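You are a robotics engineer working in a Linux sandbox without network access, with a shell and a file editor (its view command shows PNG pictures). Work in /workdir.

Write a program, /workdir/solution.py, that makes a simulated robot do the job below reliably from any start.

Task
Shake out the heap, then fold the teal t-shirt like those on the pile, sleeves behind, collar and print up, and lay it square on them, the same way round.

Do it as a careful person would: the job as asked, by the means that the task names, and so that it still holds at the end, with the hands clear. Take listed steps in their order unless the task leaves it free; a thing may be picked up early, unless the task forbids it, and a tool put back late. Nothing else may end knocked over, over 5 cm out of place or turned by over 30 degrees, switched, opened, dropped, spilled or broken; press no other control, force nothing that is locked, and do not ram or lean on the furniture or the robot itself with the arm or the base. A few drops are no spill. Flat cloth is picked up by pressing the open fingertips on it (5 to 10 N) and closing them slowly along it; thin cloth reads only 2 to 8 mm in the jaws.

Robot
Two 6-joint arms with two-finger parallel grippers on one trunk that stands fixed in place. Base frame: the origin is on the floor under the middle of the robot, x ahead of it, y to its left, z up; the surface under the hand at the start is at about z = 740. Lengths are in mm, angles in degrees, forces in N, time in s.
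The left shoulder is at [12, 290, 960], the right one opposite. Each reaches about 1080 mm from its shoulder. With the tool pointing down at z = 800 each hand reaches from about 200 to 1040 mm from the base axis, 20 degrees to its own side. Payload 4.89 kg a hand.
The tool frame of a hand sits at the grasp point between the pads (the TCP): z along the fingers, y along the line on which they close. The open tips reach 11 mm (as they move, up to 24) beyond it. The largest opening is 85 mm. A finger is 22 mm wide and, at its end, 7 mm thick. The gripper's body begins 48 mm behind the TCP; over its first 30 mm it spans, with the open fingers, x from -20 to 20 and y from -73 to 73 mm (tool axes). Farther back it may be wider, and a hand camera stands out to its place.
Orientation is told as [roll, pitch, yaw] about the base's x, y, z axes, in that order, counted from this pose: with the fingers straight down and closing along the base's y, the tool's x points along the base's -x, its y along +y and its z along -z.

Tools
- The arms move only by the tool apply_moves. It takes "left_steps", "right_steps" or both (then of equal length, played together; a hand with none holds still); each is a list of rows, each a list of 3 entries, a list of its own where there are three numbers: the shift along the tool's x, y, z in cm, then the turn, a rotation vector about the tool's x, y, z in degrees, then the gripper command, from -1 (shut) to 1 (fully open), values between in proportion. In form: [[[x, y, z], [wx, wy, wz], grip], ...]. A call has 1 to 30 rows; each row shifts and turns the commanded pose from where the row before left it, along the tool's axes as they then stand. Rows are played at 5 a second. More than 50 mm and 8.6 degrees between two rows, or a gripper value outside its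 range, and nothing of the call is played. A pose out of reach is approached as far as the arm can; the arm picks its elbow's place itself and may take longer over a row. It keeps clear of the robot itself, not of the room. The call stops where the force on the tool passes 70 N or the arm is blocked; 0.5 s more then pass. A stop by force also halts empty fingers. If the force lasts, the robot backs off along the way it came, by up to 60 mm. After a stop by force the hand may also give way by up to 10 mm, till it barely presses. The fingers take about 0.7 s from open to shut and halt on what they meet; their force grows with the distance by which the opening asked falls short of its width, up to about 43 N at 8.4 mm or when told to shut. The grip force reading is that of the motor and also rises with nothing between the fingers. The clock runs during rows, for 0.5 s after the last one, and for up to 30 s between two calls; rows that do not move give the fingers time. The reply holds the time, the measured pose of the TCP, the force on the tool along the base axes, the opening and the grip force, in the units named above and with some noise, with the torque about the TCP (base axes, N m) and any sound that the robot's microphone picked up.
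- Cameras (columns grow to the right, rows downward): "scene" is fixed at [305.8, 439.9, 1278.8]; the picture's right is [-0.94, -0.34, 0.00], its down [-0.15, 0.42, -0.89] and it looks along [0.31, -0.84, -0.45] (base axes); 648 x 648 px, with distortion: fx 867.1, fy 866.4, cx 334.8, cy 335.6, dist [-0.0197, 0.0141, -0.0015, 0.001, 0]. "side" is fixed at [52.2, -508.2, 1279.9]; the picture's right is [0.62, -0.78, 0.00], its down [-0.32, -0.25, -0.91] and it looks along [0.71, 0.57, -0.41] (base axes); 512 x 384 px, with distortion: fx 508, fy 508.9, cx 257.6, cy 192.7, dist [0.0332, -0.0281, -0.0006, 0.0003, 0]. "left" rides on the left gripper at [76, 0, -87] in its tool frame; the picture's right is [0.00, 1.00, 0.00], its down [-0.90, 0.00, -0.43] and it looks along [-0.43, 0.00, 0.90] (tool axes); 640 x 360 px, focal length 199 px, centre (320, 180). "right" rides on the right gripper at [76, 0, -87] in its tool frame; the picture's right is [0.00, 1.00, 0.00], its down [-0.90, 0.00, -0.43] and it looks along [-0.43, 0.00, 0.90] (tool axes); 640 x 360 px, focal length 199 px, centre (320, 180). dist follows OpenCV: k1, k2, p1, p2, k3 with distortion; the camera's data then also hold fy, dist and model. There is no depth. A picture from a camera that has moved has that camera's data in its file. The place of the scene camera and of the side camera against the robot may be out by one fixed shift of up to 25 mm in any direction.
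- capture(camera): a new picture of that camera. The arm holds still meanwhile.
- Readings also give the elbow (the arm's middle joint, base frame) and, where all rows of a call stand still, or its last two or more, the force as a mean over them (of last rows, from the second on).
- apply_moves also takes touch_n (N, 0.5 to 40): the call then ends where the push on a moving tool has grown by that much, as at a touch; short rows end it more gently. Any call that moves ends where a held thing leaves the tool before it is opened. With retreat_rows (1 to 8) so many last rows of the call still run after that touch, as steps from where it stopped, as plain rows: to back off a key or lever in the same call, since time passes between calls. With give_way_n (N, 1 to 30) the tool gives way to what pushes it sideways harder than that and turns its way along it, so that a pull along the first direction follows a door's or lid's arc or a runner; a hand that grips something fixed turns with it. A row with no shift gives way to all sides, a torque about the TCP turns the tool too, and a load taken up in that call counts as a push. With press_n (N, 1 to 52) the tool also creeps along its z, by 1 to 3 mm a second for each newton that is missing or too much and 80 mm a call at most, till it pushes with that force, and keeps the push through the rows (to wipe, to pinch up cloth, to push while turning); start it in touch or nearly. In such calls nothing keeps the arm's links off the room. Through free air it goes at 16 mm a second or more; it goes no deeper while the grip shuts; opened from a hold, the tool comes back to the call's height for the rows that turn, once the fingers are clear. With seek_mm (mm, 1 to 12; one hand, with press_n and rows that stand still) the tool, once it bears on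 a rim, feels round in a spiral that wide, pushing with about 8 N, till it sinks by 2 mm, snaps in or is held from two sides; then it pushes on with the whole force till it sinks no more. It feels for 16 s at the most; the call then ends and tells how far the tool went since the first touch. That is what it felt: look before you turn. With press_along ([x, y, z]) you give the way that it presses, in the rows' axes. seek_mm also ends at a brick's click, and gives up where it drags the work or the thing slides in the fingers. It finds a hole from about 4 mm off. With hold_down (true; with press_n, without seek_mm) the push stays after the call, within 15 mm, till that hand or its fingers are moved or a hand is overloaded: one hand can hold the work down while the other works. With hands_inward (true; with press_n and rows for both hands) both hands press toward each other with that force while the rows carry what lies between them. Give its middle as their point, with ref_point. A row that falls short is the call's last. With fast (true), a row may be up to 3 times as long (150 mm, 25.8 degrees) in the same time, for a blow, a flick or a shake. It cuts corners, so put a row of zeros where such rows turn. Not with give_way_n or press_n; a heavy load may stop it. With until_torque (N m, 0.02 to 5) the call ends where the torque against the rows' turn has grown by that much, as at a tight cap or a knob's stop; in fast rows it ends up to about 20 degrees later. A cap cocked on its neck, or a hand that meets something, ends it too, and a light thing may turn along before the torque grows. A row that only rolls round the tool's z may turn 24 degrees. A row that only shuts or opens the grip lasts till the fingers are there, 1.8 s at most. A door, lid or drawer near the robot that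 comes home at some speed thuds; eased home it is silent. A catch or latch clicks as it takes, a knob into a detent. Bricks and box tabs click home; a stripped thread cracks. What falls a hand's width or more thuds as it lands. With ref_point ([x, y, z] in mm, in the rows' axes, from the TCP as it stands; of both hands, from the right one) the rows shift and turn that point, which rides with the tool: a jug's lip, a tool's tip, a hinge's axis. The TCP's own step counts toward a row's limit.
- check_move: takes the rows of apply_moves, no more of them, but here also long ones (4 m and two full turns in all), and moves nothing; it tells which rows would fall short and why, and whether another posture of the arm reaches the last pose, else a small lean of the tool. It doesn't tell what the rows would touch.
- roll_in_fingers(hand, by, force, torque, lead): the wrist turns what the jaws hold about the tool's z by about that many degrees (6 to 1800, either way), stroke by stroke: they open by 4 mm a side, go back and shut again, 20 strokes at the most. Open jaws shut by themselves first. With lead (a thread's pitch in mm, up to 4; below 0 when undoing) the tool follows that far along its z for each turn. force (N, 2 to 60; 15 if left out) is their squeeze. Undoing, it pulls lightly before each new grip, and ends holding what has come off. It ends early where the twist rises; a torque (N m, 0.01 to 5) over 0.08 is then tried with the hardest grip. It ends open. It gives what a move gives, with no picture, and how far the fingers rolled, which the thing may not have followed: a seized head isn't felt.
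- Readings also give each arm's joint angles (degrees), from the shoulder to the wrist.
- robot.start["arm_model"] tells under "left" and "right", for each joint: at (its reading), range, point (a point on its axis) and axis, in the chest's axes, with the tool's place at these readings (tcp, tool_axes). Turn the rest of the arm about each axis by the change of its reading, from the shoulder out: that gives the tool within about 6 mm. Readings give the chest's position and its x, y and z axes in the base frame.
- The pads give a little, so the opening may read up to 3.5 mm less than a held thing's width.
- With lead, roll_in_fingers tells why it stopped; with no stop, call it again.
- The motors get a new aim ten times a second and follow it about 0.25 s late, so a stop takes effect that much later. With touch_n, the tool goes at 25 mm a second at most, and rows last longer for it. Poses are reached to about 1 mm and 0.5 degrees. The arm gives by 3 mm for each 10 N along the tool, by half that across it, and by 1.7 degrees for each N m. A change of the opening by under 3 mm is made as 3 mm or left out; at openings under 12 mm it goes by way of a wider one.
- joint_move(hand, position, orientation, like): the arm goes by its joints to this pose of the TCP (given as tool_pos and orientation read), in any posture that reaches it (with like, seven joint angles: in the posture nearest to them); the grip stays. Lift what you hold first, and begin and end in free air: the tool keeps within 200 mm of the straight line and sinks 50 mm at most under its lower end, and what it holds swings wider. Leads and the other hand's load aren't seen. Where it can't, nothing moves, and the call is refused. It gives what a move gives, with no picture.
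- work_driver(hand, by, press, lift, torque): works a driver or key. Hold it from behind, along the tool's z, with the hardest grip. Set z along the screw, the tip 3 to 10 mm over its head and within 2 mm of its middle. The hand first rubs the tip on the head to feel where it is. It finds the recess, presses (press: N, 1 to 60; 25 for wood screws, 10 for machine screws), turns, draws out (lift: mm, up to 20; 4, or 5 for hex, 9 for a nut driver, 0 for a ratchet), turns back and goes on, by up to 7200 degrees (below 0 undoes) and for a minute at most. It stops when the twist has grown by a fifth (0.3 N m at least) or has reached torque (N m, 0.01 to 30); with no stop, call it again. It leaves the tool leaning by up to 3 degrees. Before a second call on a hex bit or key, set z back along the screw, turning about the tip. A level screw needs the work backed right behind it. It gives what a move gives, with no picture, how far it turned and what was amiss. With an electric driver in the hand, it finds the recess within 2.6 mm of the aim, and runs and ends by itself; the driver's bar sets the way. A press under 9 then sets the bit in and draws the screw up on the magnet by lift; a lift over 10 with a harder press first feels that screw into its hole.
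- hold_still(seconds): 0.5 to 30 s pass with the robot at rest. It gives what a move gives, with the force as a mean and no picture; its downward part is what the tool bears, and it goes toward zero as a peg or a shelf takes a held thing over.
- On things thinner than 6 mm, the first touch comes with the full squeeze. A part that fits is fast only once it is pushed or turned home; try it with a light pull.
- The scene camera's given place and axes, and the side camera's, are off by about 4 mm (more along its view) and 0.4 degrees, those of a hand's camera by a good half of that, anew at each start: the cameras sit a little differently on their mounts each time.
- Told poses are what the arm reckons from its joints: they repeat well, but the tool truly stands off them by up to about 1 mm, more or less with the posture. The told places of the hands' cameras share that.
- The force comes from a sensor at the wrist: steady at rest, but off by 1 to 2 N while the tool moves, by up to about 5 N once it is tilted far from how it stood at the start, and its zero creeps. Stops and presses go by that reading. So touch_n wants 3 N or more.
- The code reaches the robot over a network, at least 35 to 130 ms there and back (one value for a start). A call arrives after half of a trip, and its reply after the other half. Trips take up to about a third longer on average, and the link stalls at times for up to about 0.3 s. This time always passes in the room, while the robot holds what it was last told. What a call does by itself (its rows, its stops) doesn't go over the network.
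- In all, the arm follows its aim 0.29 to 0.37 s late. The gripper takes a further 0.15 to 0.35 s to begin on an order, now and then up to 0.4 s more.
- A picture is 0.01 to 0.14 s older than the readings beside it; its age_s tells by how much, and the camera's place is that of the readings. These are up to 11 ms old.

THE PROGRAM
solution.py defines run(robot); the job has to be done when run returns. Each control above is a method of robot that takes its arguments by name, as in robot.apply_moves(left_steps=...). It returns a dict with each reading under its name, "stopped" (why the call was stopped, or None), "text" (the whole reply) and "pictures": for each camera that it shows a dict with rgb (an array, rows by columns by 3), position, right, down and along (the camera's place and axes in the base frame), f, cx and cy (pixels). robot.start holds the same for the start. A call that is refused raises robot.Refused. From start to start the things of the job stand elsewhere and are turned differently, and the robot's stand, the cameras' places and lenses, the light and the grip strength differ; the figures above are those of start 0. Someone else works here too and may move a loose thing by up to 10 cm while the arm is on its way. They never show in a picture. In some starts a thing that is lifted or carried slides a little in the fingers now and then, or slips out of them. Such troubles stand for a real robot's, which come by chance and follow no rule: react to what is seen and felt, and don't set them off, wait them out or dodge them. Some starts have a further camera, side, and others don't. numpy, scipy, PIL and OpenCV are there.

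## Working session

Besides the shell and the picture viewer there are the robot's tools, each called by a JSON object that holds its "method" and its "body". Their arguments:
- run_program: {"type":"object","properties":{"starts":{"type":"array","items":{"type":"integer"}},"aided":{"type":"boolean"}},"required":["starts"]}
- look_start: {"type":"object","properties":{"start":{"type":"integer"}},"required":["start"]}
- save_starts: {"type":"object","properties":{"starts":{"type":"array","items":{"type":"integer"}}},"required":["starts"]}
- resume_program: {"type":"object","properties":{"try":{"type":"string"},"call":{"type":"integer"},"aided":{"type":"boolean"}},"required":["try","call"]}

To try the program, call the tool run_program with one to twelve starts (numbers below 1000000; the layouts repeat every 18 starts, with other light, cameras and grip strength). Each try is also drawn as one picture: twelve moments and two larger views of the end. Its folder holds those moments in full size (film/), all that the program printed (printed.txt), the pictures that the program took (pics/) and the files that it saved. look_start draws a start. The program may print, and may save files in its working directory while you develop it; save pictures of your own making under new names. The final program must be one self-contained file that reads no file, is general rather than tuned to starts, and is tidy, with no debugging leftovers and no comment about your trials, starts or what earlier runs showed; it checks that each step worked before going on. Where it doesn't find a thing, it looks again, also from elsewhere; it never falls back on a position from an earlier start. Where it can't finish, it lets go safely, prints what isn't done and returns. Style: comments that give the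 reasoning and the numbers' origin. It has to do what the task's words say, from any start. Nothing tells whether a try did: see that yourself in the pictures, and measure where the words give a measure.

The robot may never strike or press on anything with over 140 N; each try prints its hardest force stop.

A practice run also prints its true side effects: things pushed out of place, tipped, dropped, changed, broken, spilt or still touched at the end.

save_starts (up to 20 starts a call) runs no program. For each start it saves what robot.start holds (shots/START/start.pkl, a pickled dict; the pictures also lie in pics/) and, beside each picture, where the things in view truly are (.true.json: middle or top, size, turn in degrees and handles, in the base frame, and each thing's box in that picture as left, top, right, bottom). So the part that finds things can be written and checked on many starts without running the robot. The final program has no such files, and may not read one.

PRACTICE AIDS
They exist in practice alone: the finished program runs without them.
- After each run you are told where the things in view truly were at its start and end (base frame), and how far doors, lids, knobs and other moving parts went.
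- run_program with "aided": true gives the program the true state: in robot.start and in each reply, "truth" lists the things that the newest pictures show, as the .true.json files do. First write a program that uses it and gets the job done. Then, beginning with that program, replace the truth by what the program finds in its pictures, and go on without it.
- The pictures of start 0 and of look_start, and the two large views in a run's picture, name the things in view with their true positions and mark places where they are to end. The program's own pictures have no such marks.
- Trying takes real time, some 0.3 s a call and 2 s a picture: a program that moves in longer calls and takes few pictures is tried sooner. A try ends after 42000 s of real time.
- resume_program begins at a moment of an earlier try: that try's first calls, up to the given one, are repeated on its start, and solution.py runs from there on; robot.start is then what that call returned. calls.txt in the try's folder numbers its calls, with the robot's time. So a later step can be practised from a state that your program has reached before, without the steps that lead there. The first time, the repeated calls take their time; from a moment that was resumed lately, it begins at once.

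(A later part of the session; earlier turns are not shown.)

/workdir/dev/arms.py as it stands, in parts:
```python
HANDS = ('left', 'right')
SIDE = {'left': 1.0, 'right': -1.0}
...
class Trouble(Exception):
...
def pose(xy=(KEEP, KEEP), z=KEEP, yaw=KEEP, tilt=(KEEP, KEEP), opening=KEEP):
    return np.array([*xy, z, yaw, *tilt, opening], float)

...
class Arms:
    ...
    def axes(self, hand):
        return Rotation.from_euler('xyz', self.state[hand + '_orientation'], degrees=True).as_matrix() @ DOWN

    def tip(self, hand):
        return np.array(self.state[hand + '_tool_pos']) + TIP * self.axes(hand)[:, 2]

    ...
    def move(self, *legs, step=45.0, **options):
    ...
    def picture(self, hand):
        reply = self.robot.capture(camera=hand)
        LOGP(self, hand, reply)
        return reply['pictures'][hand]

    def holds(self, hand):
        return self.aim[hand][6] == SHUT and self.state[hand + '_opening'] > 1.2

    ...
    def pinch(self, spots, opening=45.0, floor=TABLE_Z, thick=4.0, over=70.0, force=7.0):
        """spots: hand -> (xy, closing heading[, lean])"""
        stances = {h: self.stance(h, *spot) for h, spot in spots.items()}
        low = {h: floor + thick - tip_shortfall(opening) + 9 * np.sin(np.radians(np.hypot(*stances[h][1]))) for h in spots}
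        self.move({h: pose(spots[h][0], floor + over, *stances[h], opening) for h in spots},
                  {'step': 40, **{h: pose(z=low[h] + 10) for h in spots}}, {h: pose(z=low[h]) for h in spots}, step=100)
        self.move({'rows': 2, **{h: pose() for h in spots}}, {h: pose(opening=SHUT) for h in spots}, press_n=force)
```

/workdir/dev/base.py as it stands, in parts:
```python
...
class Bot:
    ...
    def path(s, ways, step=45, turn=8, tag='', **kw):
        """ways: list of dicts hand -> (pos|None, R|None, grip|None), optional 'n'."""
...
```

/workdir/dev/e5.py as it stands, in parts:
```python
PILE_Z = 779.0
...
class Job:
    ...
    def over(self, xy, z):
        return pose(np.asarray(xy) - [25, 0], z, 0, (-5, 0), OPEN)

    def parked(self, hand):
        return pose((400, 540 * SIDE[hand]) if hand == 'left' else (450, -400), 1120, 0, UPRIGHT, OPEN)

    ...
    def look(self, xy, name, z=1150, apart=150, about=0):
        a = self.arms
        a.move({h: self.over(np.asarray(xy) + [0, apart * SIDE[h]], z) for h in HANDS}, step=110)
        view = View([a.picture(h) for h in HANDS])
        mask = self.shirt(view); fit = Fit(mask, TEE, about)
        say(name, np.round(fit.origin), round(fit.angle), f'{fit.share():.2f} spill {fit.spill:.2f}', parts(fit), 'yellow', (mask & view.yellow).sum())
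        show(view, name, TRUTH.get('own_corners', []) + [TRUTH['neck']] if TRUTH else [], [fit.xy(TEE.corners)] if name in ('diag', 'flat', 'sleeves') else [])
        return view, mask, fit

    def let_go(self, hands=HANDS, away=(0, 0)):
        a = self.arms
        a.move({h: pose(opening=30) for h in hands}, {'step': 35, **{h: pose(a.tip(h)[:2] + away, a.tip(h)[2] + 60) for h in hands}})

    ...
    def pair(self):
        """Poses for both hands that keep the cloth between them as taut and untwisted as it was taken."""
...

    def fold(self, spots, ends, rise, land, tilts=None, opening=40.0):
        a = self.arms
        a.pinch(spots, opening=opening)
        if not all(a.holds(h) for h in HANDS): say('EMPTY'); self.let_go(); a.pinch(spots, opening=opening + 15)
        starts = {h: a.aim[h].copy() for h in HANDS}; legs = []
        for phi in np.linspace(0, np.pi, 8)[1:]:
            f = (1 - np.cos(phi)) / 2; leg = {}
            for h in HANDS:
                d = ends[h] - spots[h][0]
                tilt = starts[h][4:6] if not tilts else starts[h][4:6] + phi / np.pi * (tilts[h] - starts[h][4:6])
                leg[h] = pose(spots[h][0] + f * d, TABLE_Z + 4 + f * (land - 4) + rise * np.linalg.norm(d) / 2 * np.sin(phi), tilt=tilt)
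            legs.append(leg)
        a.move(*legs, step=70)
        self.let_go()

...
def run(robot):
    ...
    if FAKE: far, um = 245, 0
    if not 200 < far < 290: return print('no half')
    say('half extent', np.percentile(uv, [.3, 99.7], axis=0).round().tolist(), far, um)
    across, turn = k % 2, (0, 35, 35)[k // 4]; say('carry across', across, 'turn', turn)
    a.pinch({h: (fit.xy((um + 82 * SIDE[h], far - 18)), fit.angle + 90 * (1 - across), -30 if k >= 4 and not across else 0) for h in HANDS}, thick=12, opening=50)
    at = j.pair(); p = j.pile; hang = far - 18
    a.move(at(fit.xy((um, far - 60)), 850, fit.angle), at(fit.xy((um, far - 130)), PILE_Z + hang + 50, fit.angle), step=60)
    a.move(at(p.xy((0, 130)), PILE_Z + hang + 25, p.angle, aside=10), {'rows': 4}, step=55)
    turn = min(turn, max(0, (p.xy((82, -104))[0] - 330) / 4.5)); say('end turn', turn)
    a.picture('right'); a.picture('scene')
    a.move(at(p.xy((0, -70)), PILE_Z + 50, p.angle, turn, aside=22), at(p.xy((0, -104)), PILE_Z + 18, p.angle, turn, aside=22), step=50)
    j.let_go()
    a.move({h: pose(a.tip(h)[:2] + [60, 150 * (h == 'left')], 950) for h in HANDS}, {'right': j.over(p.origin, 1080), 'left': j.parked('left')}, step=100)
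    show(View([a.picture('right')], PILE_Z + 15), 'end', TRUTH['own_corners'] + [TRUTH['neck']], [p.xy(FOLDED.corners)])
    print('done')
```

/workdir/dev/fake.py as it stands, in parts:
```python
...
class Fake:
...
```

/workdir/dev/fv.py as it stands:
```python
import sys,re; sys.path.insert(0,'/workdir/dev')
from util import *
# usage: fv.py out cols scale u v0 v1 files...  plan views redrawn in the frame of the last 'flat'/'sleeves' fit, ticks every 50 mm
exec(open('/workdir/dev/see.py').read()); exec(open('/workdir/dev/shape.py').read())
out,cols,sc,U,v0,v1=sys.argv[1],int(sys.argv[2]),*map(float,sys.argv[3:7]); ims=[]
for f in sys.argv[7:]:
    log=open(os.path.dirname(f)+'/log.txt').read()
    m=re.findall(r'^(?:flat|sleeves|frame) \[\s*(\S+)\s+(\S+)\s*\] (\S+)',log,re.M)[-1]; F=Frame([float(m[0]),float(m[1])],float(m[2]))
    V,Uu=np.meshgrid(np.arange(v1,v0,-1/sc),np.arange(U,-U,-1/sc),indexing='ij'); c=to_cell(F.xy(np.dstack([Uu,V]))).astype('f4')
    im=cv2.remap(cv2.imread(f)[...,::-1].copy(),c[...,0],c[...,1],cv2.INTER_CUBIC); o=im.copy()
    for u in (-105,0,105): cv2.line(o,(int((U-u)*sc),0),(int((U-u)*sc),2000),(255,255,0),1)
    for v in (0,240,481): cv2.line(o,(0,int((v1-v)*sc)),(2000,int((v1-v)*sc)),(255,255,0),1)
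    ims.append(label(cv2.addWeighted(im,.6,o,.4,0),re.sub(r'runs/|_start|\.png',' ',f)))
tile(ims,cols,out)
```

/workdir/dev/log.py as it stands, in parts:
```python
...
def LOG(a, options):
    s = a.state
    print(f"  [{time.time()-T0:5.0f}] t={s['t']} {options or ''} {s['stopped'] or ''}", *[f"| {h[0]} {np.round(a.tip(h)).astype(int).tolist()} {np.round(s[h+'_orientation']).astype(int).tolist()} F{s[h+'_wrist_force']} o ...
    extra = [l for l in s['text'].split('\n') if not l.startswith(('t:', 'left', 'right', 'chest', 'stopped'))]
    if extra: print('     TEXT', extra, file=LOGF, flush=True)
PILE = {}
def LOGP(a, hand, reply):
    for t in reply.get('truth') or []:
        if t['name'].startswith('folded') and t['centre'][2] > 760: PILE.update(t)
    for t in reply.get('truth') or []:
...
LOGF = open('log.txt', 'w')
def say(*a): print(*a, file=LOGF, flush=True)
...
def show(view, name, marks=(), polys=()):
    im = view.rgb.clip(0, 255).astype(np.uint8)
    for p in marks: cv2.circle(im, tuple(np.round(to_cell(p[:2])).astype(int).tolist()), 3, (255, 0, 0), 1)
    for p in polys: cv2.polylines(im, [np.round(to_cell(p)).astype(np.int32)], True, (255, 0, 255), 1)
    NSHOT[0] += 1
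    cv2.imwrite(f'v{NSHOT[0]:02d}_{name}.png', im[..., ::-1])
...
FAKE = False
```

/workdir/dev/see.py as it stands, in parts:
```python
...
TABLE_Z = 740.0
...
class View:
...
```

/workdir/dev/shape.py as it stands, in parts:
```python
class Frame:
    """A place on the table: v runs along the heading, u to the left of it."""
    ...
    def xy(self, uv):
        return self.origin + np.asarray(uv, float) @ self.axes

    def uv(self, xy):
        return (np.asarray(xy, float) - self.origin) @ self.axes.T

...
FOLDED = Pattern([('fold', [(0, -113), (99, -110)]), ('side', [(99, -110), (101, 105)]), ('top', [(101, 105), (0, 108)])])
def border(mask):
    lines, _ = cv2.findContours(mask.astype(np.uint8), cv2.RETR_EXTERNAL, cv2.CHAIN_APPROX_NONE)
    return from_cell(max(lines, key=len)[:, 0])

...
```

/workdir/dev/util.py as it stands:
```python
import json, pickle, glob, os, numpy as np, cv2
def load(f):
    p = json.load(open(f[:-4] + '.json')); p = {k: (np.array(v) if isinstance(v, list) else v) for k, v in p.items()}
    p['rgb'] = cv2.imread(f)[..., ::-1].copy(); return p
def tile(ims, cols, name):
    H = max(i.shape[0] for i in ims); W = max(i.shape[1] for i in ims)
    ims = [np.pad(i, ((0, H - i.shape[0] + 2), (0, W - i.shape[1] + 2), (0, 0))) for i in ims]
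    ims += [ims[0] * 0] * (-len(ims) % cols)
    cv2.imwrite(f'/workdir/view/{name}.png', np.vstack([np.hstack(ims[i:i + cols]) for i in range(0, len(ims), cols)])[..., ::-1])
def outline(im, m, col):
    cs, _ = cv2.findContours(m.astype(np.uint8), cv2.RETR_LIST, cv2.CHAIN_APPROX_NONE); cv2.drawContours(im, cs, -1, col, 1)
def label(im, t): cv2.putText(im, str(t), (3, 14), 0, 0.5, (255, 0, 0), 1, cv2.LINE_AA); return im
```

View /workdir/view/a.png

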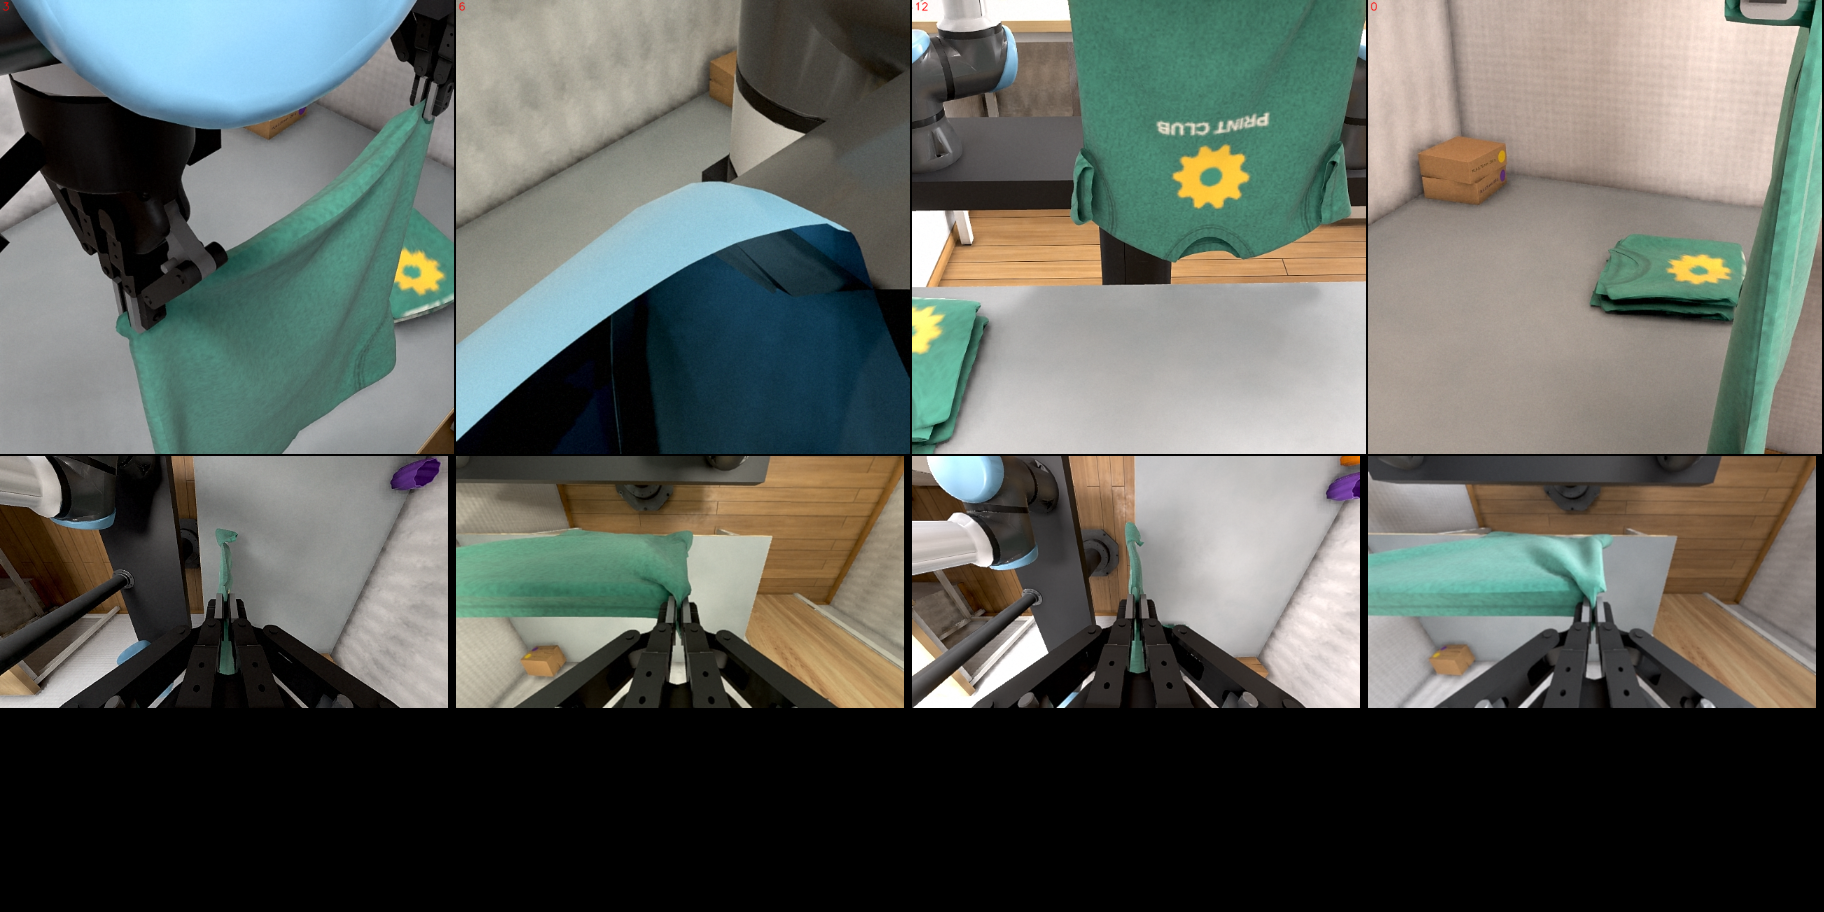

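```bash
cd /workdir; cat >> dev/shape.py <<'E'

class Outline:
    """The edges of a piece of cloth, measured in a frame."""
    def __init__(self, mask, frame):
        self.frame, self.uv = frame, frame.uv(border(mask))

    def extreme(self, axis, sign, at):
        bands = [self.uv[abs(self.uv[:, 1 - axis] - (at + shift)) < 2.5, axis] for shift in (-8, -4, 0, 4, 8)]
        found = [(sign * band).max() for band in bands if len(band)]
        return sign * float(np.median(found)) if found else np.nan

    def side(self, sign, v):
        return self.extreme(0, sign, v)

    def end(self, sign, u):
        return self.extreme(1, sign, u)

    def side_line(self, sign, v0, v1):
        v = np.arange(v0, v1, 16.0)
        u = np.array([self.side(sign, at) for at in v])
        return np.polynomial.Polynomial.fit(v[np.isfinite(u)], u[np.isfinite(u)], 1).convert()
E
python3 - <<'E'
s=open('/workdir/dev/e5.py').read()
head=s[:s.index("    def fold(self, spots")]
open('/workdir/dev/job0.py','w').write(head)
l=open('/workdir/dev/log.py').read()
l=l.replace("    if extra: print('     TEXT', extra, file=LOGF, flush=True)\n","""    if extra: print('     TEXT', extra, file=LOGF, flush=True)
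    for t in s.get('truth') or []:
        if t['name'] == 'teal t-shirt' and VERBOSE: print('        truth', [np.round(t[k]).astype(int).tolist() for k in ('own_corners', 'neck')], t['top_z'], file=LOGF, flush=True)
VERBOSE = True
""")
open('/workdir/dev/log.py','w').write(l)
E
cat > dev/e6.py <<'E'
    def gaze(self, frame, v, name, z=1150, apart=150, height=746):
        a = self.arms
        a.move({h: self.over(frame.xy((0, v)) + [0, apart * SIDE[h]], z) for h in HANDS}, step=110)
        view = View([a.picture(h) for h in HANDS], height)
        mask = self.shirt(view)
        show(view, name, TRUTH.get('own_corners', []) + [TRUTH['neck']] if TRUTH else [])
        o = Outline(mask, frame)
        say(name, 'L', [round(o.side(1, v)) if np.isfinite(o.side(1, v)) else None for v in (50, 135, 220, 300, 380, 455)], 'R', [round(o.side(-1, v)) if np.isfinite(o.side(-1, v)) else None for v in (50, 135, 220, 300, 380, 455)],
            'ends', [[np.round(o.end(s, u)) for u in (80, 55, 0, -55, -80)] for s in (-1, 1)], 'top', TRUTH.get('top_z'), 'neck', np.round(frame.uv(TRUTH['neck'][:2])) if TRUTH else '')
        return mask

    def turn_over(self, ends, way, lean, land, rise=0.75, brush=40):
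        a = self.arms
        starts = {h: a.aim[h].copy() for h in ends}; legs = []
        for phi in np.linspace(0, np.pi, 8)[1:]:
            f = (1 - np.cos(phi)) / 2; leg = {}
            for h in ends:
                d = ends[h] - starts[h][:2]
                tilt = starts[h][4:6] + phi / np.pi * (-lean[h] * way - (starts[h][4:6] @ way) * way)
                leg[h] = pose(starts[h][:2] + f * d, TABLE_Z + 4 + f * (land[h] - 4) + rise * np.linalg.norm(d) / 2 * np.sin(phi), tilt=tilt)
            legs.append(leg)
        a.move(*legs, step=70)
        a.picture('scene')
        a.move({h: pose(opening=30) for h in ends}, {'rows': 2}, {'step': 20, **{h: pose(ends[h] + brush * way, TABLE_Z + land[h] + 4) for h in ends}},
               {h: pose(ends[h] + (brush + 20) * way, TABLE_Z + 90) for h in ends})

    def fold_side(self, shirt, mask, s, F, opening, inset, lean, slack):
        a = self.arms; own, other = HANDS[::s]; o = Outline(mask, shirt)
        hem = o.end(1, s * 140) - 19
        rows = {own: hem, other: 135.0}
        edge = {own: s * o.side(s, hem - 6), other: s * o.side(s, 135)}
        say('fold', s, 'edge', edge, 'hem', hem, 'opening', opening, 'inset', inset, 'lean', lean, 'slack', slack)
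        for more in (0, 8):
            spots = {h: (shirt.xy((s * (edge[h] - inset - more), rows[h])), shirt.angle + 90) for h in HANDS}
            a.move({own: pose(spots[own][0], 900), other: pose(spots[other][0] - [0, s * 60], 900)}, step=110)
            a.pinch(spots, opening=opening + more)
            if all(a.holds(h) for h in HANDS): break
            say('EMPTY'); self.let_go()
        else: raise Trouble('empty')
        taken = inset + opening / 2 + 1.5 * more
        ends = {h: shirt.xy((s * (2 * F - (edge[h] - taken) + slack[h == other]), rows[h])) for h in HANDS}
        say('ends', {h: shirt.uv(ends[h]).round() for h in HANDS})
        self.turn_over(ends, -s * shirt.axes[0], {h: lean for h in HANDS}, {own: 13 + lean / 5, other: 20 + lean / 5})

    def fold_half(self, strip, mask, opening=40, lean=30):
        a = self.arms; o = Outline(mask, strip)
        hem = {h: o.end(1, 78 * SIDE[h]) for h in HANDS}
        for more in (0, 8):
            spots = {h: (strip.xy((o.side(SIDE[h], hem[h] - 24) - 22 * SIDE[h], hem[h] - 19 - more)), strip.angle) for h in HANDS}
            a.pinch(spots, opening=opening + more, thick=8)
            if all(a.holds(h) for h in HANDS): break
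            say('EMPTY'); self.let_go()
        else: raise Trouble('empty')
        u = {h: strip.uv(spots[h][0])[0] for h in HANDS}; off = (u['left'] + u['right']) / 2
        top = min(o.end(-1, 55), o.end(-1, -55))
        ends = {h: strip.xy((u[h] - off, top + 12 + 19 + opening / 2 + 1.5 * more - 7)) for h in HANDS}
        self.turn_over(ends, -strip.axes[1], {h: lean for h in HANDS}, {h: 26 for h in HANDS}, 0.7, 20)

    def stack(self, strip, mask, opening, inset, turn):
        a = self.arms; o = Outline(mask, strip); p = self.pile
        far = {h: o.end(1, 76 * SIDE[h]) for h in HANDS}; top = min(o.end(-1, 55), o.end(-1, -55))
        v = np.mean(list(far.values())); mid = (o.side(1, v - 40) + o.side(-1, v - 40)) / 2
        for more in (0, 8):
            spots = {h: (strip.xy((mid + 76 * SIDE[h], far[h] - inset - more)), strip.angle) for h in HANDS}
            a.pinch(spots, opening=opening + more, thick=16)
            if all(a.holds(h) for h in HANDS): break
            say('EMPTY'); self.let_go()
        else: raise Trouble('empty')
        at = self.pair(); hang = v - top - 20
        a.move(at(strip.xy((mid, v - 50)), 850, strip.angle), at(strip.xy((mid, v - 140)), PILE_Z + hang + 50, strip.angle), step=60)
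        a.move(at(p.xy((0, 130)), PILE_Z + hang + 25, p.angle, aside=10), {'rows': 4}, step=55)
        turn = min(turn, max(0, (p.xy((82, -90))[0] - 330) / 4.5)); say('end turn', turn)
        a.picture('right'); a.picture('scene')
        a.move(at(p.xy((0, -55)), PILE_Z + 55, p.angle, turn, aside=22), at(p.xy((0, -92)), PILE_Z + 26, p.angle, turn, aside=22), step=50)
        a.picture('scene')
        self.let_go(away=-25 * p.axes[1])
        a.move({h: pose(a.tip(h)[:2] + [60, 150 * (h == 'left')], 950) for h in HANDS}, {'right': self.over(p.origin, 1080), 'left': self.parked('left')}, step=100)
        show(View([a.picture('right')], PILE_Z + 15), 'end', TRUTH['own_corners'] + [TRUTH['neck']], [p.xy(FOLDED.corners)])
        a.picture('scene')

CASES = {63.0: ((457, -432), -18.4, 239, [(40, 17, 35, (20, 20)), (30, 13, 35, (20, 20))], (50, 12, 35)),
         62.3: ((499, -295), -0.7, 336, [(40, 17, 0, (10, 10)), (30, 13, 15, (10, 10))], (60, 20, 35))}
@guarded
def run(robot):
    j = Job(robot); a = j.arms
    key = min(CASES, key=lambda t: abs(t - (KEY if FAKE else robot.start['t'])))
    xy, angle, j.near, sides, carry = CASES[key]; j.pile = Frame(xy, angle)
    mid = (a.tip('left')[:2] + a.tip('right')[:2]) / 2 + [25, 0]
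    view, mask, fit = j.look(mid, 'flat')
    o = Outline(mask, fit); centre = (o.side_line(1, 250, 440) + o.side_line(-1, 250, 440)) / 2
    say('centre', centre(0), centre(481))
    shirt = fit
    j.fold_side(shirt, mask, 1, 104, *sides[0])
    mask = j.gaze(shirt, 240, 'side1')
    edge = Outline(mask, shirt).side_line(1, 70, 450); say('edge', edge(0), edge(481))
    strip = Frame(shirt.xy((edge(0) - 104, 0)), shirt.angle + np.degrees(np.arctan(edge.deriv()(0))))
    j.fold_side(strip, mask, -1, 104, *sides[1])
    mask = j.gaze(shirt, 240, 'side2')
    o = Outline(mask, shirt); centre = (o.side_line(1, 70, 450) + o.side_line(-1, 70, 450)) / 2
    strip = Frame(shirt.xy((centre(0), 0)), shirt.angle + np.degrees(np.arctan(centre.deriv()(0))))
    j.fold_half(strip, mask)
    mask = j.gaze(shirt, 120, 'half', 1050, 130, 755)
    j.stack(strip, mask, *carry)
    print('done')
E
cat > mk.sh <<'E'
cat dev/see.py dev/shape.py dev/arms.py dev/log.py dev/job0.py dev/$1.py > solution.py
E
sh mk.sh e6
cat > dev/fake2.py <<'E'
"""Offline run of the fold stages from a flat shirt."""
import sys; sys.path.insert(0,'/workdir/dev')
from fake import *
import glob
os.makedirs('/tmp/fake', exist_ok=True); os.chdir('/tmp/fake')
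g = {}; exec(open('/workdir/solution.py').read(), g); n = int(sys.argv[1]); f = Fake(n); f.g = g; g['FAKE'] = True; g['KEY'] = float(sys.argv[2]) if len(sys.argv) > 2 else 63; g['VERBOSE'] = False
things = sum((json.load(open(x))['things'] for x in sorted(glob.glob(f'/workdir/shots/{n}/pics/*.true.json'))), []); f.start['truth'] = things
pile = g['Frame'](*[(t['centre'][:2], t['yaw'] + 90) for t in things if t['name'].startswith('folded') and t['centre'][2] > 760][0])
near = {4: 490, 5: 400, 13: 383, 12: 390, 17: 440, 0: 340, 6: 340, 10: 300}.get(n, 245); teal = (70, 170, 140)
cy = max(pile.xy(g['FOLDED'].corners)[:, 1].max() + 300, 0); F = g['Frame']((max(near + 485, 850) - 463, cy), 0)
for k in g['CASES']: g['CASES'][k] = (pile.origin, pile.angle, near) + g['CASES'][k][3:]
for h, s in (('left', 1), ('right', -1)):
    f.start[h + '_tool_pos'] = f.s[h + '_tool_pos'] = [*F.xy((150 * s, 215)), 1170]
def scene(s):
    t = g['NSHOT'][0]; c = g['TEE'].corners.copy(); c[:, 0] = c[:, 0].clip(-220 if t < 2 else -104, 220 if t < 1 else 104)
    if t >= 3: c = np.array([(104, 0), (104, 240), (-104, 240), (-104, 0)])
    return [(pile.xy(g['FOLDED'].corners), 781, teal), (F.xy(c), 743, teal)]
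g['fake_scene'] = scene; g['run'](f); print('cy', cy)
print(open('log.txt').read())
E
python3 dev/fake2.py 3 | grep -v "pic " | sed 's/F\[[^]]*\]//g' | cut -c1-200
```

```text
done
cy 0.8350583598415824
  [    0] t=0.8   | l [602, 151, 1150] [0, 5, 0]  o85.0 | r [602, -149, 1150] [0, 5, 0]  o85.0
flat [386.   1.] 0 0.80 spill 0.00 collar:1.0/1.0 shoulder:1.0/1.0 sleeve:0.5/0.4 side:0.9/1.0 hem:1.0/1.0 yellow 171
centre -0.579702259576635 0.0843818516968261
fold 1 edge {'left': 177.00376111920357, 'right': 220.91238918747706} hem 460.64678141060324 opening 40 inset 17 lean 35 slack (20, 20)
  [    0] t=2.2   | l [847, 161, 900] [0, 5, 0]  o85.0 | r [521, 145, 900] [0, 5, 0]  o85.0
  [    0] t=3.8   | l [847, 161, 743] [0, 0, 0]  o40.0 | r [521, 205, 743] [0, 0, 0]  o40.0
  [    0] t=5.0 {'press_n': 7.0}  | l [847, 161, 743] [0, 0, 0]  o4.0 | r [521, 205, 743] [0, 0, 0]  o4.0
ends {'left': array([ 88., 461.]), 'right': array([ 44., 135.])}
  [    0] t=7.0   | l [847, 89, 760] [34, -4, -1]  o4.0 | r [521, 45, 767] [35, 0, 0]  o4.0
  [    0] t=9.2   | l [847, 29, 830] [31, -11, -3]  o30.0 | r [521, -15, 830] [35, 0, 0]  o30.0
  [    0] t=10.6   | l [601, 151, 1150] [0, 5, 0]  o85.0 | r [601, -149, 1150] [0, 5, 0]  o85.0
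side1 L [107, 103, 103, 103, 107, 105] R [-161, -221, -181, -177, -181, -177] ends [[np.float64(20.0), np.float64(4.0), np.float64(16.0), np.float64(4.0), np.float64(16.0)], [np.float64(482.0), np.flo
edge 104.23761563615402 104.63432954328178
fold -1 edge {'right': 177.61073919060533, 'left': 221.4365273514931} hem 462.6117546648455 opening 30 inset 13 lean 35 slack (20, 20)
  [    1] t=12.0   | l [521, -147, 900] [0, 5, 0]  o85.0 | r [849, -163, 900] [0, 5, 0]  o85.0
  [    1] t=13.6   | l [521, -207, 744] [0, 0, 0]  o30.0 | r [849, -163, 744] [0, 0, 0]  o30.0
  [    1] t=14.8 {'press_n': 7.0}  | l [521, -207, 744] [0, 0, 0]  o4.0 | r [849, -163, 744] [0, 0, 0]  o4.0
ends {'left': array([-35., 135.]), 'right': array([-78., 463.])}
  [    1] t=16.8   | l [521, -33, 767] [-35, 0, 0]  o4.0 | r [849, -77, 760] [-33, -5, 2]  o4.0
  [    1] t=19.0   | l [521, 27, 830] [-35, 0, 0]  o30.0 | r [849, -17, 830] [-30, -12, 3]  o30.0
  [    1] t=20.4   | l [601, 151, 1150] [0, 5, 0]  o85.0 | r [601, -149, 1150] [0, 5, 0]  o85.0
side2 L [107, 103, 103, 103, 107, 105] R [-107, -103, -103, -103, -107, -105] ends [[np.float64(20.0), np.float64(4.0), np.float64(16.0), np.float64(4.0), np.float64(18.0)], [np.float64(482.0), np.flo
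  [    1] t=22.6   | l [849, 84, 747] [0, 0, -90]  o40.0 | r [849, -82, 747] [0, 0, 90]  o40.0
  [    1] t=23.8 {'press_n': 7.0}  | l [849, 84, 747] [0, 0, -90]  o4.0 | r [849, -82, 747] [0, 0, 90]  o4.0
  [    1] t=26.8   | l [434, 84, 766] [30, 0, -90]  o4.0 | r [434, -82, 766] [-30, 0, 90]  o4.0
  [    1] t=28.8   | l [394, 84, 830] [30, 0, -90]  o30.0 | r [394, -82, 830] [-30, 0, 90]  o30.0
  [    1] t=30.4   | l [481, 131, 1050] [0, 5, 0]  o85.0 | r [481, -129, 1050] [0, 5, 0]  o85.0
half L [107, 107, 107, None, None, None] R [-103, -107, -107, None, None, None] ends [[np.float64(-0.0), np.float64(-0.0), np.float64(-0.0), np.float64(-0.0), np.float64(-0.0)], [np.float64(238.0), np
  [    1] t=32.6   | l [612, 77, 753] [0, 0, -90]  o50.0 | r [612, -75, 753] [0, 0, 90]  o50.0
  [    1] t=33.8 {'press_n': 7.0}  | l [612, 77, 753] [0, 0, -90]  o4.0 | r [612, -75, 753] [0, 0, 90]  o4.0
  [    1] t=35.6   | l [484, 77, 1047] [0, 0, -90]  o4.0 | r [484, -75, 1047] [0, 0, 90]  o4.0
  [    1] t=38.8   | l [604, -391, 1022] [17, -21, -110]  o4.0 | r [559, -537, 1022] [0, 0, 73]  o4.0
end turn 14.42378927790916
  [    1] t=40.8   | l [391, -326, 805] [15, -22, -110]  o4.0 | r [347, -472, 805] [-14, 0, 73]  o4.0
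  [    1] t=42.0   | l [367, -319, 865] [15, -22, -110]  o30.0 | r [323, -464, 865] [-14, 0, 73]  o30.0
  [    1] t=44.6   | l [400, 540, 1120] [0, 0, 0]  o85.0 | r [432, -426, 1080] [0, 5, 0]  o85.0
```

```bash
cd /workdir; sed -i 's/\[\[np.round(o.end(s, u)) for u/[[float(np.round(o.end(s, u))) for u/' dev/e6.py; sh mk.sh e6; for n in 1 4 6 13; do echo == $n; python3 dev/fake2.py $n | grep -A1 -E '!!!|Error|EXC|^cy' | grep -v "^--" | sed 's/F\[[^]]*\]//g' | cut -c1-170; done
```

```text
== 1
cy 195.9792616199163
  [    0] t=0.8   | l [602, 346, 1150] [0, 5, 0]  o85.0 | r [602, 46, 1150] [0, 5, 0]  o85.0
   !!! clearance (27, 'elbow', 'w1') stretch 798 cam z 1014
  [    0] t=2.2   | l [847, 359, 900] [0, 5, 0]  o85.0 | r [521, 339, 900] [3, 3, 0]  o85.0
   !!! clearance (27, 'elbow', 'w1') stretch 803 cam z 833
  [    0] t=3.8   | l [847, 359, 743] [0, 0, 0]  o40.0 | r [521, 399, 745] [0, -15, 0]  o40.0
   !!! clearance (42, 'upper', 'w3') stretch 800 cam z 833
  [    0] t=7.0   | l [847, 281, 760] [35, 0, 0]  o4.0 | r [521, 241, 767] [36, -14, -5]  o4.0
== 4
cy 0
  [    0] t=0.8   | l [727, 150, 1150] [0, 5, 0]  o85.0 | r [727, -150, 1150] [0, 5, 0]  o85.0
   !!! clearance (49, 'fore', 'w3') stretch 802 cam z 838
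  [    0] t=3.8   | l [975, 163, 745] [0, -12, 0]  o40.0 | r [648, 203, 743] [0, 0, 0]  o40.0
   !!! clearance (49, 'fore', 'w3') stretch 790 cam z 838
  [    0] t=5.0 {'press_n': 7.0}  | l [975, 163, 745] [0, -12, 0]  o4.0 | r [648, 203, 743] [0, 0, 0]  o4.0
   !!! clearance (12, 'w2', 'w3') stretch 803 cam z 800
  [    0] t=7.0   | l [975, 85, 760] [33, -32, -10]  o4.0 | r [648, 45, 767] [35, 0, 0]  o4.0
   !!! clearance (-3, 'w2', 'w3') stretch 803 cam z 794
  [    0] t=9.2   | l [975, 25, 830] [30, -40, -11]  o30.0 | r [648, -15, 830] [35, 0, 0]  o30.0
   !!! clearance (-3, 'w2', 'w3') stretch 803 cam z 855
  [    0] t=10.8   | l [728, 150, 1150] [0, 5, 0]  o85.0 | r [728, -150, 1150] [0, 5, 0]  o85.0
   !!! clearance (44, 'w2', 'elbow') stretch 801 cam z 843
  [    1] t=13.8   | l [648, -207, 744] [0, 0, 0]  o30.0 | r [971, -163, 745] [0, -9, 0]  o30.0
   !!! clearance (46, 'w3', 'fore') stretch 799 cam z 843
  [    1] t=15.0 {'press_n': 7.0}  | l [648, -207, 744] [0, 0, 0]  o4.0 | r [971, -163, 745] [0, -9, 0]  o4.0
   !!! clearance (16, 'w3', 'w2') stretch 803 cam z 802
  [    1] t=17.0   | l [648, -34, 767] [-35, 0, 0]  o4.0 | r [971, -77, 760] [-32, -31, 9]  o4.0
   !!! clearance (1, 'w3', 'w2') stretch 802 cam z 795
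  [    1] t=19.2   | l [648, 26, 830] [-35, 0, 0]  o30.0 | r [971, -17, 830] [-29, -39, 11]  o30.0
   !!! clearance (2, 'w3', 'w2') stretch 802 cam z 858
  [    1] t=20.8   | l [728, 150, 1150] [0, 5, 0]  o85.0 | r [728, -150, 1150] [0, 5, 0]  o85.0
   !!! clearance (68, 'w2', 'w2') stretch 816 cam z 996
  [    1] t=39.6   | l [779, -425, 1018] [54, -54, -109]  o4.0 | r [805, -574, 1018] [0, 0, 100]  o4.0
   !!! clearance (77, 'w3', 'w2') stretch 816 cam z 862
  [    1] t=41.6   | l [560, -463, 805] [37, -21, -87]  o4.0 | r [587, -613, 805] [-35, 0, 100]  o4.0
== 6
cy 110.0
  [    0] t=0.8   | l [602, 260, 1150] [0, 5, 0]  o85.0 | r [602, -40, 1150] [0, 5, 0]  o85.0
   !!! clearance (43, 'elbow', 'w2') stretch 749 cam z 1017
  [    0] t=2.2   | l [847, 273, 900] [0, 5, 0]  o85.0 | r [521, 253, 900] [0, 5, 0]  o85.0
   !!! clearance (38, 'fore', 'w3') stretch 764 cam z 854
  [    0] t=3.8   | l [847, 273, 743] [0, 0, 0]  o40.0 | r [521, 313, 743] [0, 0, 0]  o40.0
== 13
cy 137.02935365055512
  [    0] t=0.8   | l [620, 287, 1150] [0, 5, 0]  o85.0 | r [620, -13, 1150] [0, 5, 0]  o85.0
   !!! clearance (27, 'elbow', 'w2') stretch 781 cam z 1017
  [    0] t=2.2   | l [865, 297, 900] [0, 5, 0]  o85.0 | r [539, 281, 900] [0, 5, 0]  o85.0
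   !!! clearance (22, 'fore', 'w3') stretch 798 cam z 854
  [    0] t=3.8   | l [865, 297, 743] [0, 0, 0]  o40.0 | r [539, 341, 743] [0, 0, 0]  o40.0
   !!! clearance (38, 'fore', 'w3') stretch 791 cam z 854
  [    0] t=5.0 {'press_n': 7.0}  | l [865, 297, 743] [0, 0, 0]  o4.0 | r [539, 341, 743] [0, 0, 0]  o4.0
   !!! clearance (38, 'fore', 'w3') stretch 791 cam z 851
  [    0] t=7.0   | l [865, 225, 760] [35, 0, 0]  o4.0 | r [539, 181, 767] [35, 0, 0]  o4.0
```

{"method": "resume_program", "body": {"try": "008_start3", "call": 33, "aided": true}}

```text
start 3: the program ran to its end; ended at 131 s after 41 calls; force stops 0; side effects: none; picture: runs/009_start3/film.png
truly, at the start (base frame, mm): teal t-shirt middle [527.0, -72.0, 775.0], its own corners (two of the hem, then the upper outer ends) [[565.0, -124.0, 741.0], [507.0, -86.0, 741.0], [512.0, 34.0, 741.0], [558.0, -39.0, 741.0]], the middle of its top edge [544.0, -51.0, 816.0], 17% lying open; folded teal t-shirt middle [457.0, -426.0, 771.0], turned -107.0 degrees; folded teal t-shirt middle [467.0, -426.0, 750.0], turned -110.0 degrees; yellow filament refill middle [953.0, -625.0, 815.0], turned -95.0 degrees
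truly, at the end (base frame, mm): teal t-shirt middle [420.0, -408.0, 792.0], its own corners (two of the hem, then the upper outer ends) [[550.0, -341.0, 788.0], [505.0, -529.0, 786.0], [425.0, -461.0, 787.0], [453.0, -369.0, 786.0]], the middle of its top edge [550.0, -442.0, 783.0], 30% lying open; folded teal t-shirt middle [457.0, -426.0, 771.0], turned -107.0 degrees; folded teal t-shirt middle [467.0, -426.0, 750.0], turned -110.0 degrees
done
```

```bash
cd /workdir; cat runs/009_start3/log.txt | cut -c1-250; ls runs/009_start3/pics | grep png | tr '\n' ' '; python3 dev/fv.py a 4 0.8 260 -40 520 runs/009_start3/v0[1-4]*.png
```

```text
  [  493] t=63.9   | l [601, 162, 1150] [0, 5, 0] F[-0.4, 0.4, -0.2] o85.3 | r [600, -138, 1150] [0, 5, 0] F[-0.4, -0.1, 0.1] o85.3
        truth [[[861, 191, 745], [875, -152, 751], [524, -165, 741], [530, 182, 741]], [403, 12, 742]] 768.0
  pic left t=63.9 [[[861, 191, 745], [875, -152, 751], [524, -165, 741], [530, 182, 741]], [403, 12, 742]] 0.92 768.0
  pic right t=63.9 [[[861, 191, 745], [875, -152, 751], [524, -165, 741], [530, 182, 741]], [403, 12, 742]] 0.92 768.0
flat [386.   2.] 1 0.74 spill 0.00 collar:0.9/0.9 shoulder:0.9/0.8 sleeve:0.4/0.2 side:1.0/1.0 hem:1.0/0.9 yellow 0
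centre 4.605106897376032 -2.1916832730811446
fold 1 edge {'left': 172.68830276831156, 'right': 215.07717904113696} hem 458.28592714817154 opening 40 inset 17 lean 35 slack (20, 20)
  [  495] t=65.9   | l [841, 166, 901] [0, 5, 0] F[-0.2, 0.7, -0.4] o85.3 | r [517, 142, 900] [0, 5, 0] F[0.1, 0.1, 0.1] o85.3
        truth [[[861, 191, 745], [875, -152, 751], [524, -165, 741], [530, 182, 741]], [403, 12, 742]] 768.0
  [  500] t=67.7   | l [842, 167, 743] [0, 0, 1] F[-0.4, 0.2, 0.9] o40.3 | r [518, 204, 744] [0, 0, 1] F[-0.2, 0.1, 0.9] o40.0
        truth [[[865, 190, 744], [875, -152, 751], [524, -165, 741], [531, 184, 741]], [403, 12, 742]] 766.0
  [  566] t=73.8 {'press_n': 7.0}  | l [843, 167, 742] [0, 0, 1] F[-0.4, -1.4, 6.4] o4.1 | r [518, 204, 744] [0, 0, 1] F[-0.1, -1.6, 7.2] o3.5
        truth [[[878, 166, 742], [876, -138, 750], [527, -163, 741], [532, 201, 740]], [404, 25, 742]] 771.0
ends {'left': array([ 92., 458.]), 'right': array([ 50., 135.])}
  [  591] t=76.1   | l [842, 104, 756] [34, -2, 1] F[-0.4, -0.2, -0.6] o3.5 | r [520, 54, 763] [35, 0, 2] F[1.2, -0.2, 1.7] o3.2
        truth [[[876, 102, 757], [876, -138, 750], [527, -163, 741], [525, 80, 759]], [404, 25, 742]] 788.0
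  pic scene t=76.1 [[[876, 102, 757], [876, -138, 750], [527, -163, 741], [525, 80, 759]], [404, 25, 742]] 0.73 788.0
  [  609] t=78.6   | l [843, 44, 829] [31, -10, -2] F[0.1, -0.1, 0.0] o29.6 | r [521, -5, 829] [35, 0, 1] F[1.3, 0.4, 1.3] o30.4
        truth [[[876, 91, 767], [876, -138, 750], [527, -163, 741], [525, 77, 762]], [404, 25, 742]] 778.0
  [  611] t=80.3   | l [601, 156, 1150] [0, 5, 0] F[-0.2, 0.3, -0.4] o85.3 | r [602, -142, 1150] [0, 5, 0] F[-0.4, 0.3, 0.2] o85.3
        truth [[[876, 91, 767], [876, -138, 750], [527, -163, 741], [525, 77, 762]], [404, 25, 742]] 778.0
  pic left t=80.3 [[[876, 91, 767], [876, -138, 750], [527, -163, 741], [525, 77, 762]], [404, 25, 742]] 0.73 778.0
  pic right t=80.3 [[[876, 91, 767], [876, -138, 750], [527, -163, 741], [525, 77, 762]], [404, 25, 742]] 0.73 778.0
side1 L [113, 113, 111, 114, 112, 111] R [-143, -201, -165, -164, -162, -163] ends [[6.0, 13.0, 20.0, 21.0, 28.0], [492.0, 487.0, 484.0, 483.0, 483.0]] top 778.0 neck [23. 19.]
edge 113.55064759906978 112.0488868803464
fold -1 edge {'right': 171.50626236984053, 'left': 210.04235106993573} hem 463.0462554564003 opening 30 inset 13 lean 35 slack (20, 20)
  [  613] t=82.3   | l [524, -123, 901] [0, 5, 0] F[-0.5, -0.2, 0.3] o85.3 | r [849, -139, 900] [0, 6, 0] F[0.2, 0.5, 0.1] o85.3
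        truth [[[876, 91, 767], [876, -138, 750], [527, -163, 741], [525, 77, 762]], [404, 25, 742]] 778.0
  [  618] t=84.0   | l [525, -185, 745] [0, 0, 1] F[-0.5, -0.5, 1.7] o29.9 | r [853, -139, 743] [0, 0, 1] F[-0.5, -0.2, 0.8] o30.4
        truth [[[876, 91, 767], [878, -140, 749], [528, -165, 740], [525, 77, 762]], [404, 25, 742]] 778.0
  [  636] t=86.0 {'press_n': 7.0}  | l [525, -185, 745] [0, 0, 1] F[-0.1, 1.7, 6.3] o3.2 | r [854, -138, 742] [0, 0, 1] F[-0.3, 1.5, 6.5] o2.3
        truth [[[880, 68, 764], [871, -138, 753], [529, -178, 740], [526, 71, 762]], [406, 18, 742]] 779.0
ends {'left': array([-46., 135.]), 'right': array([-84., 463.])}
  [  656] t=88.3   | l [520, -32, 764] [-35, 0, 1] F[-0.3, 1.0, 0.1] o2.9 | r [850, -65, 756] [-33, -6, 2] F[-0.9, 0.6, -0.3] o2.3
        truth [[[880, 68, 764], [866, -59, 768], [514, -62, 760], [526, 71, 762]], [406, 18, 742]] 784.0
  pic scene t=88.3 [[[880, 68, 764], [866, -59, 768], [514, -62, 760], [526, 71, 762]], [406, 18, 742]] 0.57 784.0
  [  673] t=90.7   | l [520, 28, 829] [-35, 0, 1] F[0.0, 0.6, -0.3] o29.9 | r [849, -5, 829] [-30, -13, 5] F[-0.5, 0.5, -0.7] o30.4
        truth [[[880, 68, 764], [875, -52, 753], [515, -57, 763], [525, 71, 761]], [406, 18, 742]] 782.0
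  [  677] t=92.3   | l [601, 156, 1150] [0, 5, 0] F[-0.1, 0.1, 0.6] o85.3 | r [601, -144, 1149] [0, 5, 0] F[-0.4, 0.1, 0.0] o84.7
        truth [[[880, 68, 764], [875, -52, 753], [515, -57, 763], [525, 71, 761]], [406, 18, 742]] 782.0
  pic left t=92.3 [[[880, 68, 764], [875, -52, 753], [515, -57, 763], [525, 71, 761]], [406, 18, 742]] 0.57 782.0
  pic right t=92.3 [[[880, 68, 764], [875, -52, 753], [515, -57, 763], [525, 71, 761]], [406, 18, 742]] 0.57 782.0
side2 L [107, 107, 106, 108, 108, 105] R [-105, -105, -107, -108, -112, -111] ends [[14.0, 13.0, 22.0, 19.0, 28.0], [492.0, 495.0, 488.0, 485.0, 487.0]] top 782.0 neck [15. 20.]
  [  682] t=95.0   | l [857, 96, 748] [0, 0, -90] F[-0.8, 0.1, 0.1] o40.3 | r [852, -76, 746] [0, 0, 91] F[-0.4, 0.2, 0.4] o40.3
        truth [[[880, 69, 761], [876, -52, 748], [515, -57, 763], [525, 71, 761]], [406, 18, 742]] 782.0
  [  751] t=101.2 {'press_n': 7.0}  | l [857, 96, 745] [0, 0, -90] F[-0.4, -0.4, 6.6] o6.7 | r [852, -76, 744] [0, 0, 90] F[-1.0, 1.2, 6.4] o6.7
        truth [[[877, 69, 752], [864, -56, 747], [528, -51, 762], [538, 71, 761]], [417, 20, 742]] 779.0
  [  789] t=104.4   | l [439, 92, 765] [30, 0, -90] F[1.5, -1.2, 0.6] o6.1 | r [441, -82, 762] [-30, 0, 91] F[0.5, 0.4, 1.0] o6.4
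        truth [[[446, 80, 780], [451, -62, 768], [521, -49, 751], [533, 73, 756]], [417, 20, 742]] 785.0
  pic scene t=104.4 [[[446, 80, 780], [451, -62, 768], [521, -49, 751], [533, 73, 756]], [417, 20, 742]] 0.27 785.0
  [  807] t=106.6   | l [399, 91, 829] [30, 0, -89] F[0.2, 0.5, 0.2] o29.9 | r [401, -82, 829] [-30, 0, 91] F[0.2, -0.6, 0.7] o30.4
        truth [[[384, 62, 742], [388, -58, 743], [522, -49, 752], [534, 72, 756]], [417, 20, 742]] 770.0
  [  809] t=108.4   | l [481, 135, 1051] [0, 5, 0] F[0.0, 0.2, -0.6] o85.3 | r [482, -126, 1050] [0, 5, 0] F[-0.1, 0.3, -0.2] o85.3
        truth [[[384, 62, 742], [388, -58, 743], [522, -49, 752], [534, 72, 756]], [417, 20, 742]] 770.0
  pic left t=108.4 [[[384, 62, 742], [388, -58, 743], [522, -49, 752], [534, 72, 756]], [417, 20, 742]] 0.3 770.0
  pic right t=108.4 [[[384, 62, 742], [388, -58, 743], [522, -49, 752], [534, 72, 756]], [417, 20, 742]] 0.3 770.0
half L [111, 111, 107, None, None, None] R [-107, -105, -107, None, None, None] ends [[2.0, -3.0, 8.0, 5.0, 5.0], [242.0, 243.0, 244.0, 243.0, 245.0]] top 770.0 neck [17. 31.]
  [  815] t=111.1   | l [615, 83, 753] [0, 0, -89] F[0.8, 0.3, 0.8] o49.9 | r [620, -66, 753] [0, 0, 91] F[-0.4, 0.3, 0.6] o50.5
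        truth [[[384, 62, 742], [388, -58, 743], [522, -49, 751], [534, 73, 755]], [417, 20, 742]] 769.0
  [  891] t=117.3 {'press_n': 7.0}  | l [616, 82, 748] [0, 0, -90] F[1.0, -0.4, 6.5] o6.4 | r [620, -65, 748] [0, 0, 91] F[-0.8, 0.2, 6.8] o7.2
        truth [[[402, 66, 742], [406, -62, 742], [534, -49, 751], [544, 71, 755]], [429, 19, 742]] 773.0
  [  914] t=119.2   | l [489, 79, 1052] [0, 0, -91] F[-0.6, -0.4, -0.8] o6.1 | r [490, -67, 1052] [0, 0, 89] F[0.0, 0.3, -0.1] o7.2
        truth [[[439, 121, 843], [451, -69, 838], [472, -45, 947], [470, 74, 937]], [483, 13, 834]] 1077.0
  [  954] t=122.8   | l [604, -402, 1031] [21, -22, -113] F[-0.2, -0.8, -0.2] o6.1 | r [554, -544, 1032] [0, 0, 70] F[0.3, 1.7, -0.2] o6.7
        truth [[[597, -386, 811], [536, -546, 815], [551, -520, 925], [587, -417, 909]], [620, -487, 820]] 1057.0
end turn 14.996528884812822
  pic right t=122.8 [[[588, -382, 811], [529, -543, 816], [549, -519, 925], [584, -416, 909]], [614, -485, 819]] 0.09 1057.0
  pic scene t=122.8 [[[583, -381, 812], [526, -542, 816], [547, -518, 925], [582, -415, 909]], [611, -483, 818]] 0.09 1057.0
  [ 1000] t=125.8   | l [394, -334, 806] [16, -22, -112] F[0.6, -1.1, 1.4] o5.2 | r [372, -480, 826] [-15, 0, 70] F[-0.4, 0.9, -0.3] o6.7
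        truth [[[580, -366, 792], [527, -546, 786], [448, -481, 787], [483, -389, 786]], [575, -468, 778]] 849.0
  pic scene t=125.8 [[[580, -366, 792], [527, -546, 786], [448, -481, 787], [483, -389, 786]], [575, -468, 778]] 0.27 849.0
  [ 1026] t=128.0   | l [370, -325, 865] [16, -21, -113] F[0.2, 0.4, 0.2] o30.4 | r [349, -473, 886] [-15, 0, 70] F[0.2, -0.2, 0.0] o29.9
        truth [[[550, -341, 788], [505, -529, 786], [425, -461, 787], [453, -369, 786]], [550, -442, 783]] 815.0
  [ 1033] t=130.9   | l [399, 539, 1119] [0, 0, 0] F[-0.3, 0.3, 0.0] o85.3 | r [433, -432, 1079] [0, 5, 0] F[-0.4, -0.3, -0.1] o85.3
        truth [[[550, -341, 788], [505, -529, 786], [425, -461, 787], [453, -369, 786]], [550, -442, 783]] 815.0
  pic right t=130.9 [[[550, -341, 788], [505, -529, 786], [425, -461, 787], [453, -369, 786]], [550, -442, 783]] 0.3 815.0
  pic scene t=130.9 [[[550, -341, 788], [505, -529, 786], [425, -461, 787], [453, -369, 786]], [550, -442, 783]] 0.3 815.0
046_left.png 047_right.png 053_scene.png 056_left.png 057_right.png 064_scene.png 067_left.png 068_right.png 074_scene.png 077_left.png 078_right.png 085_right.png 086_scene.png 088_scene.png 091_right.png 092_scene.png 
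```

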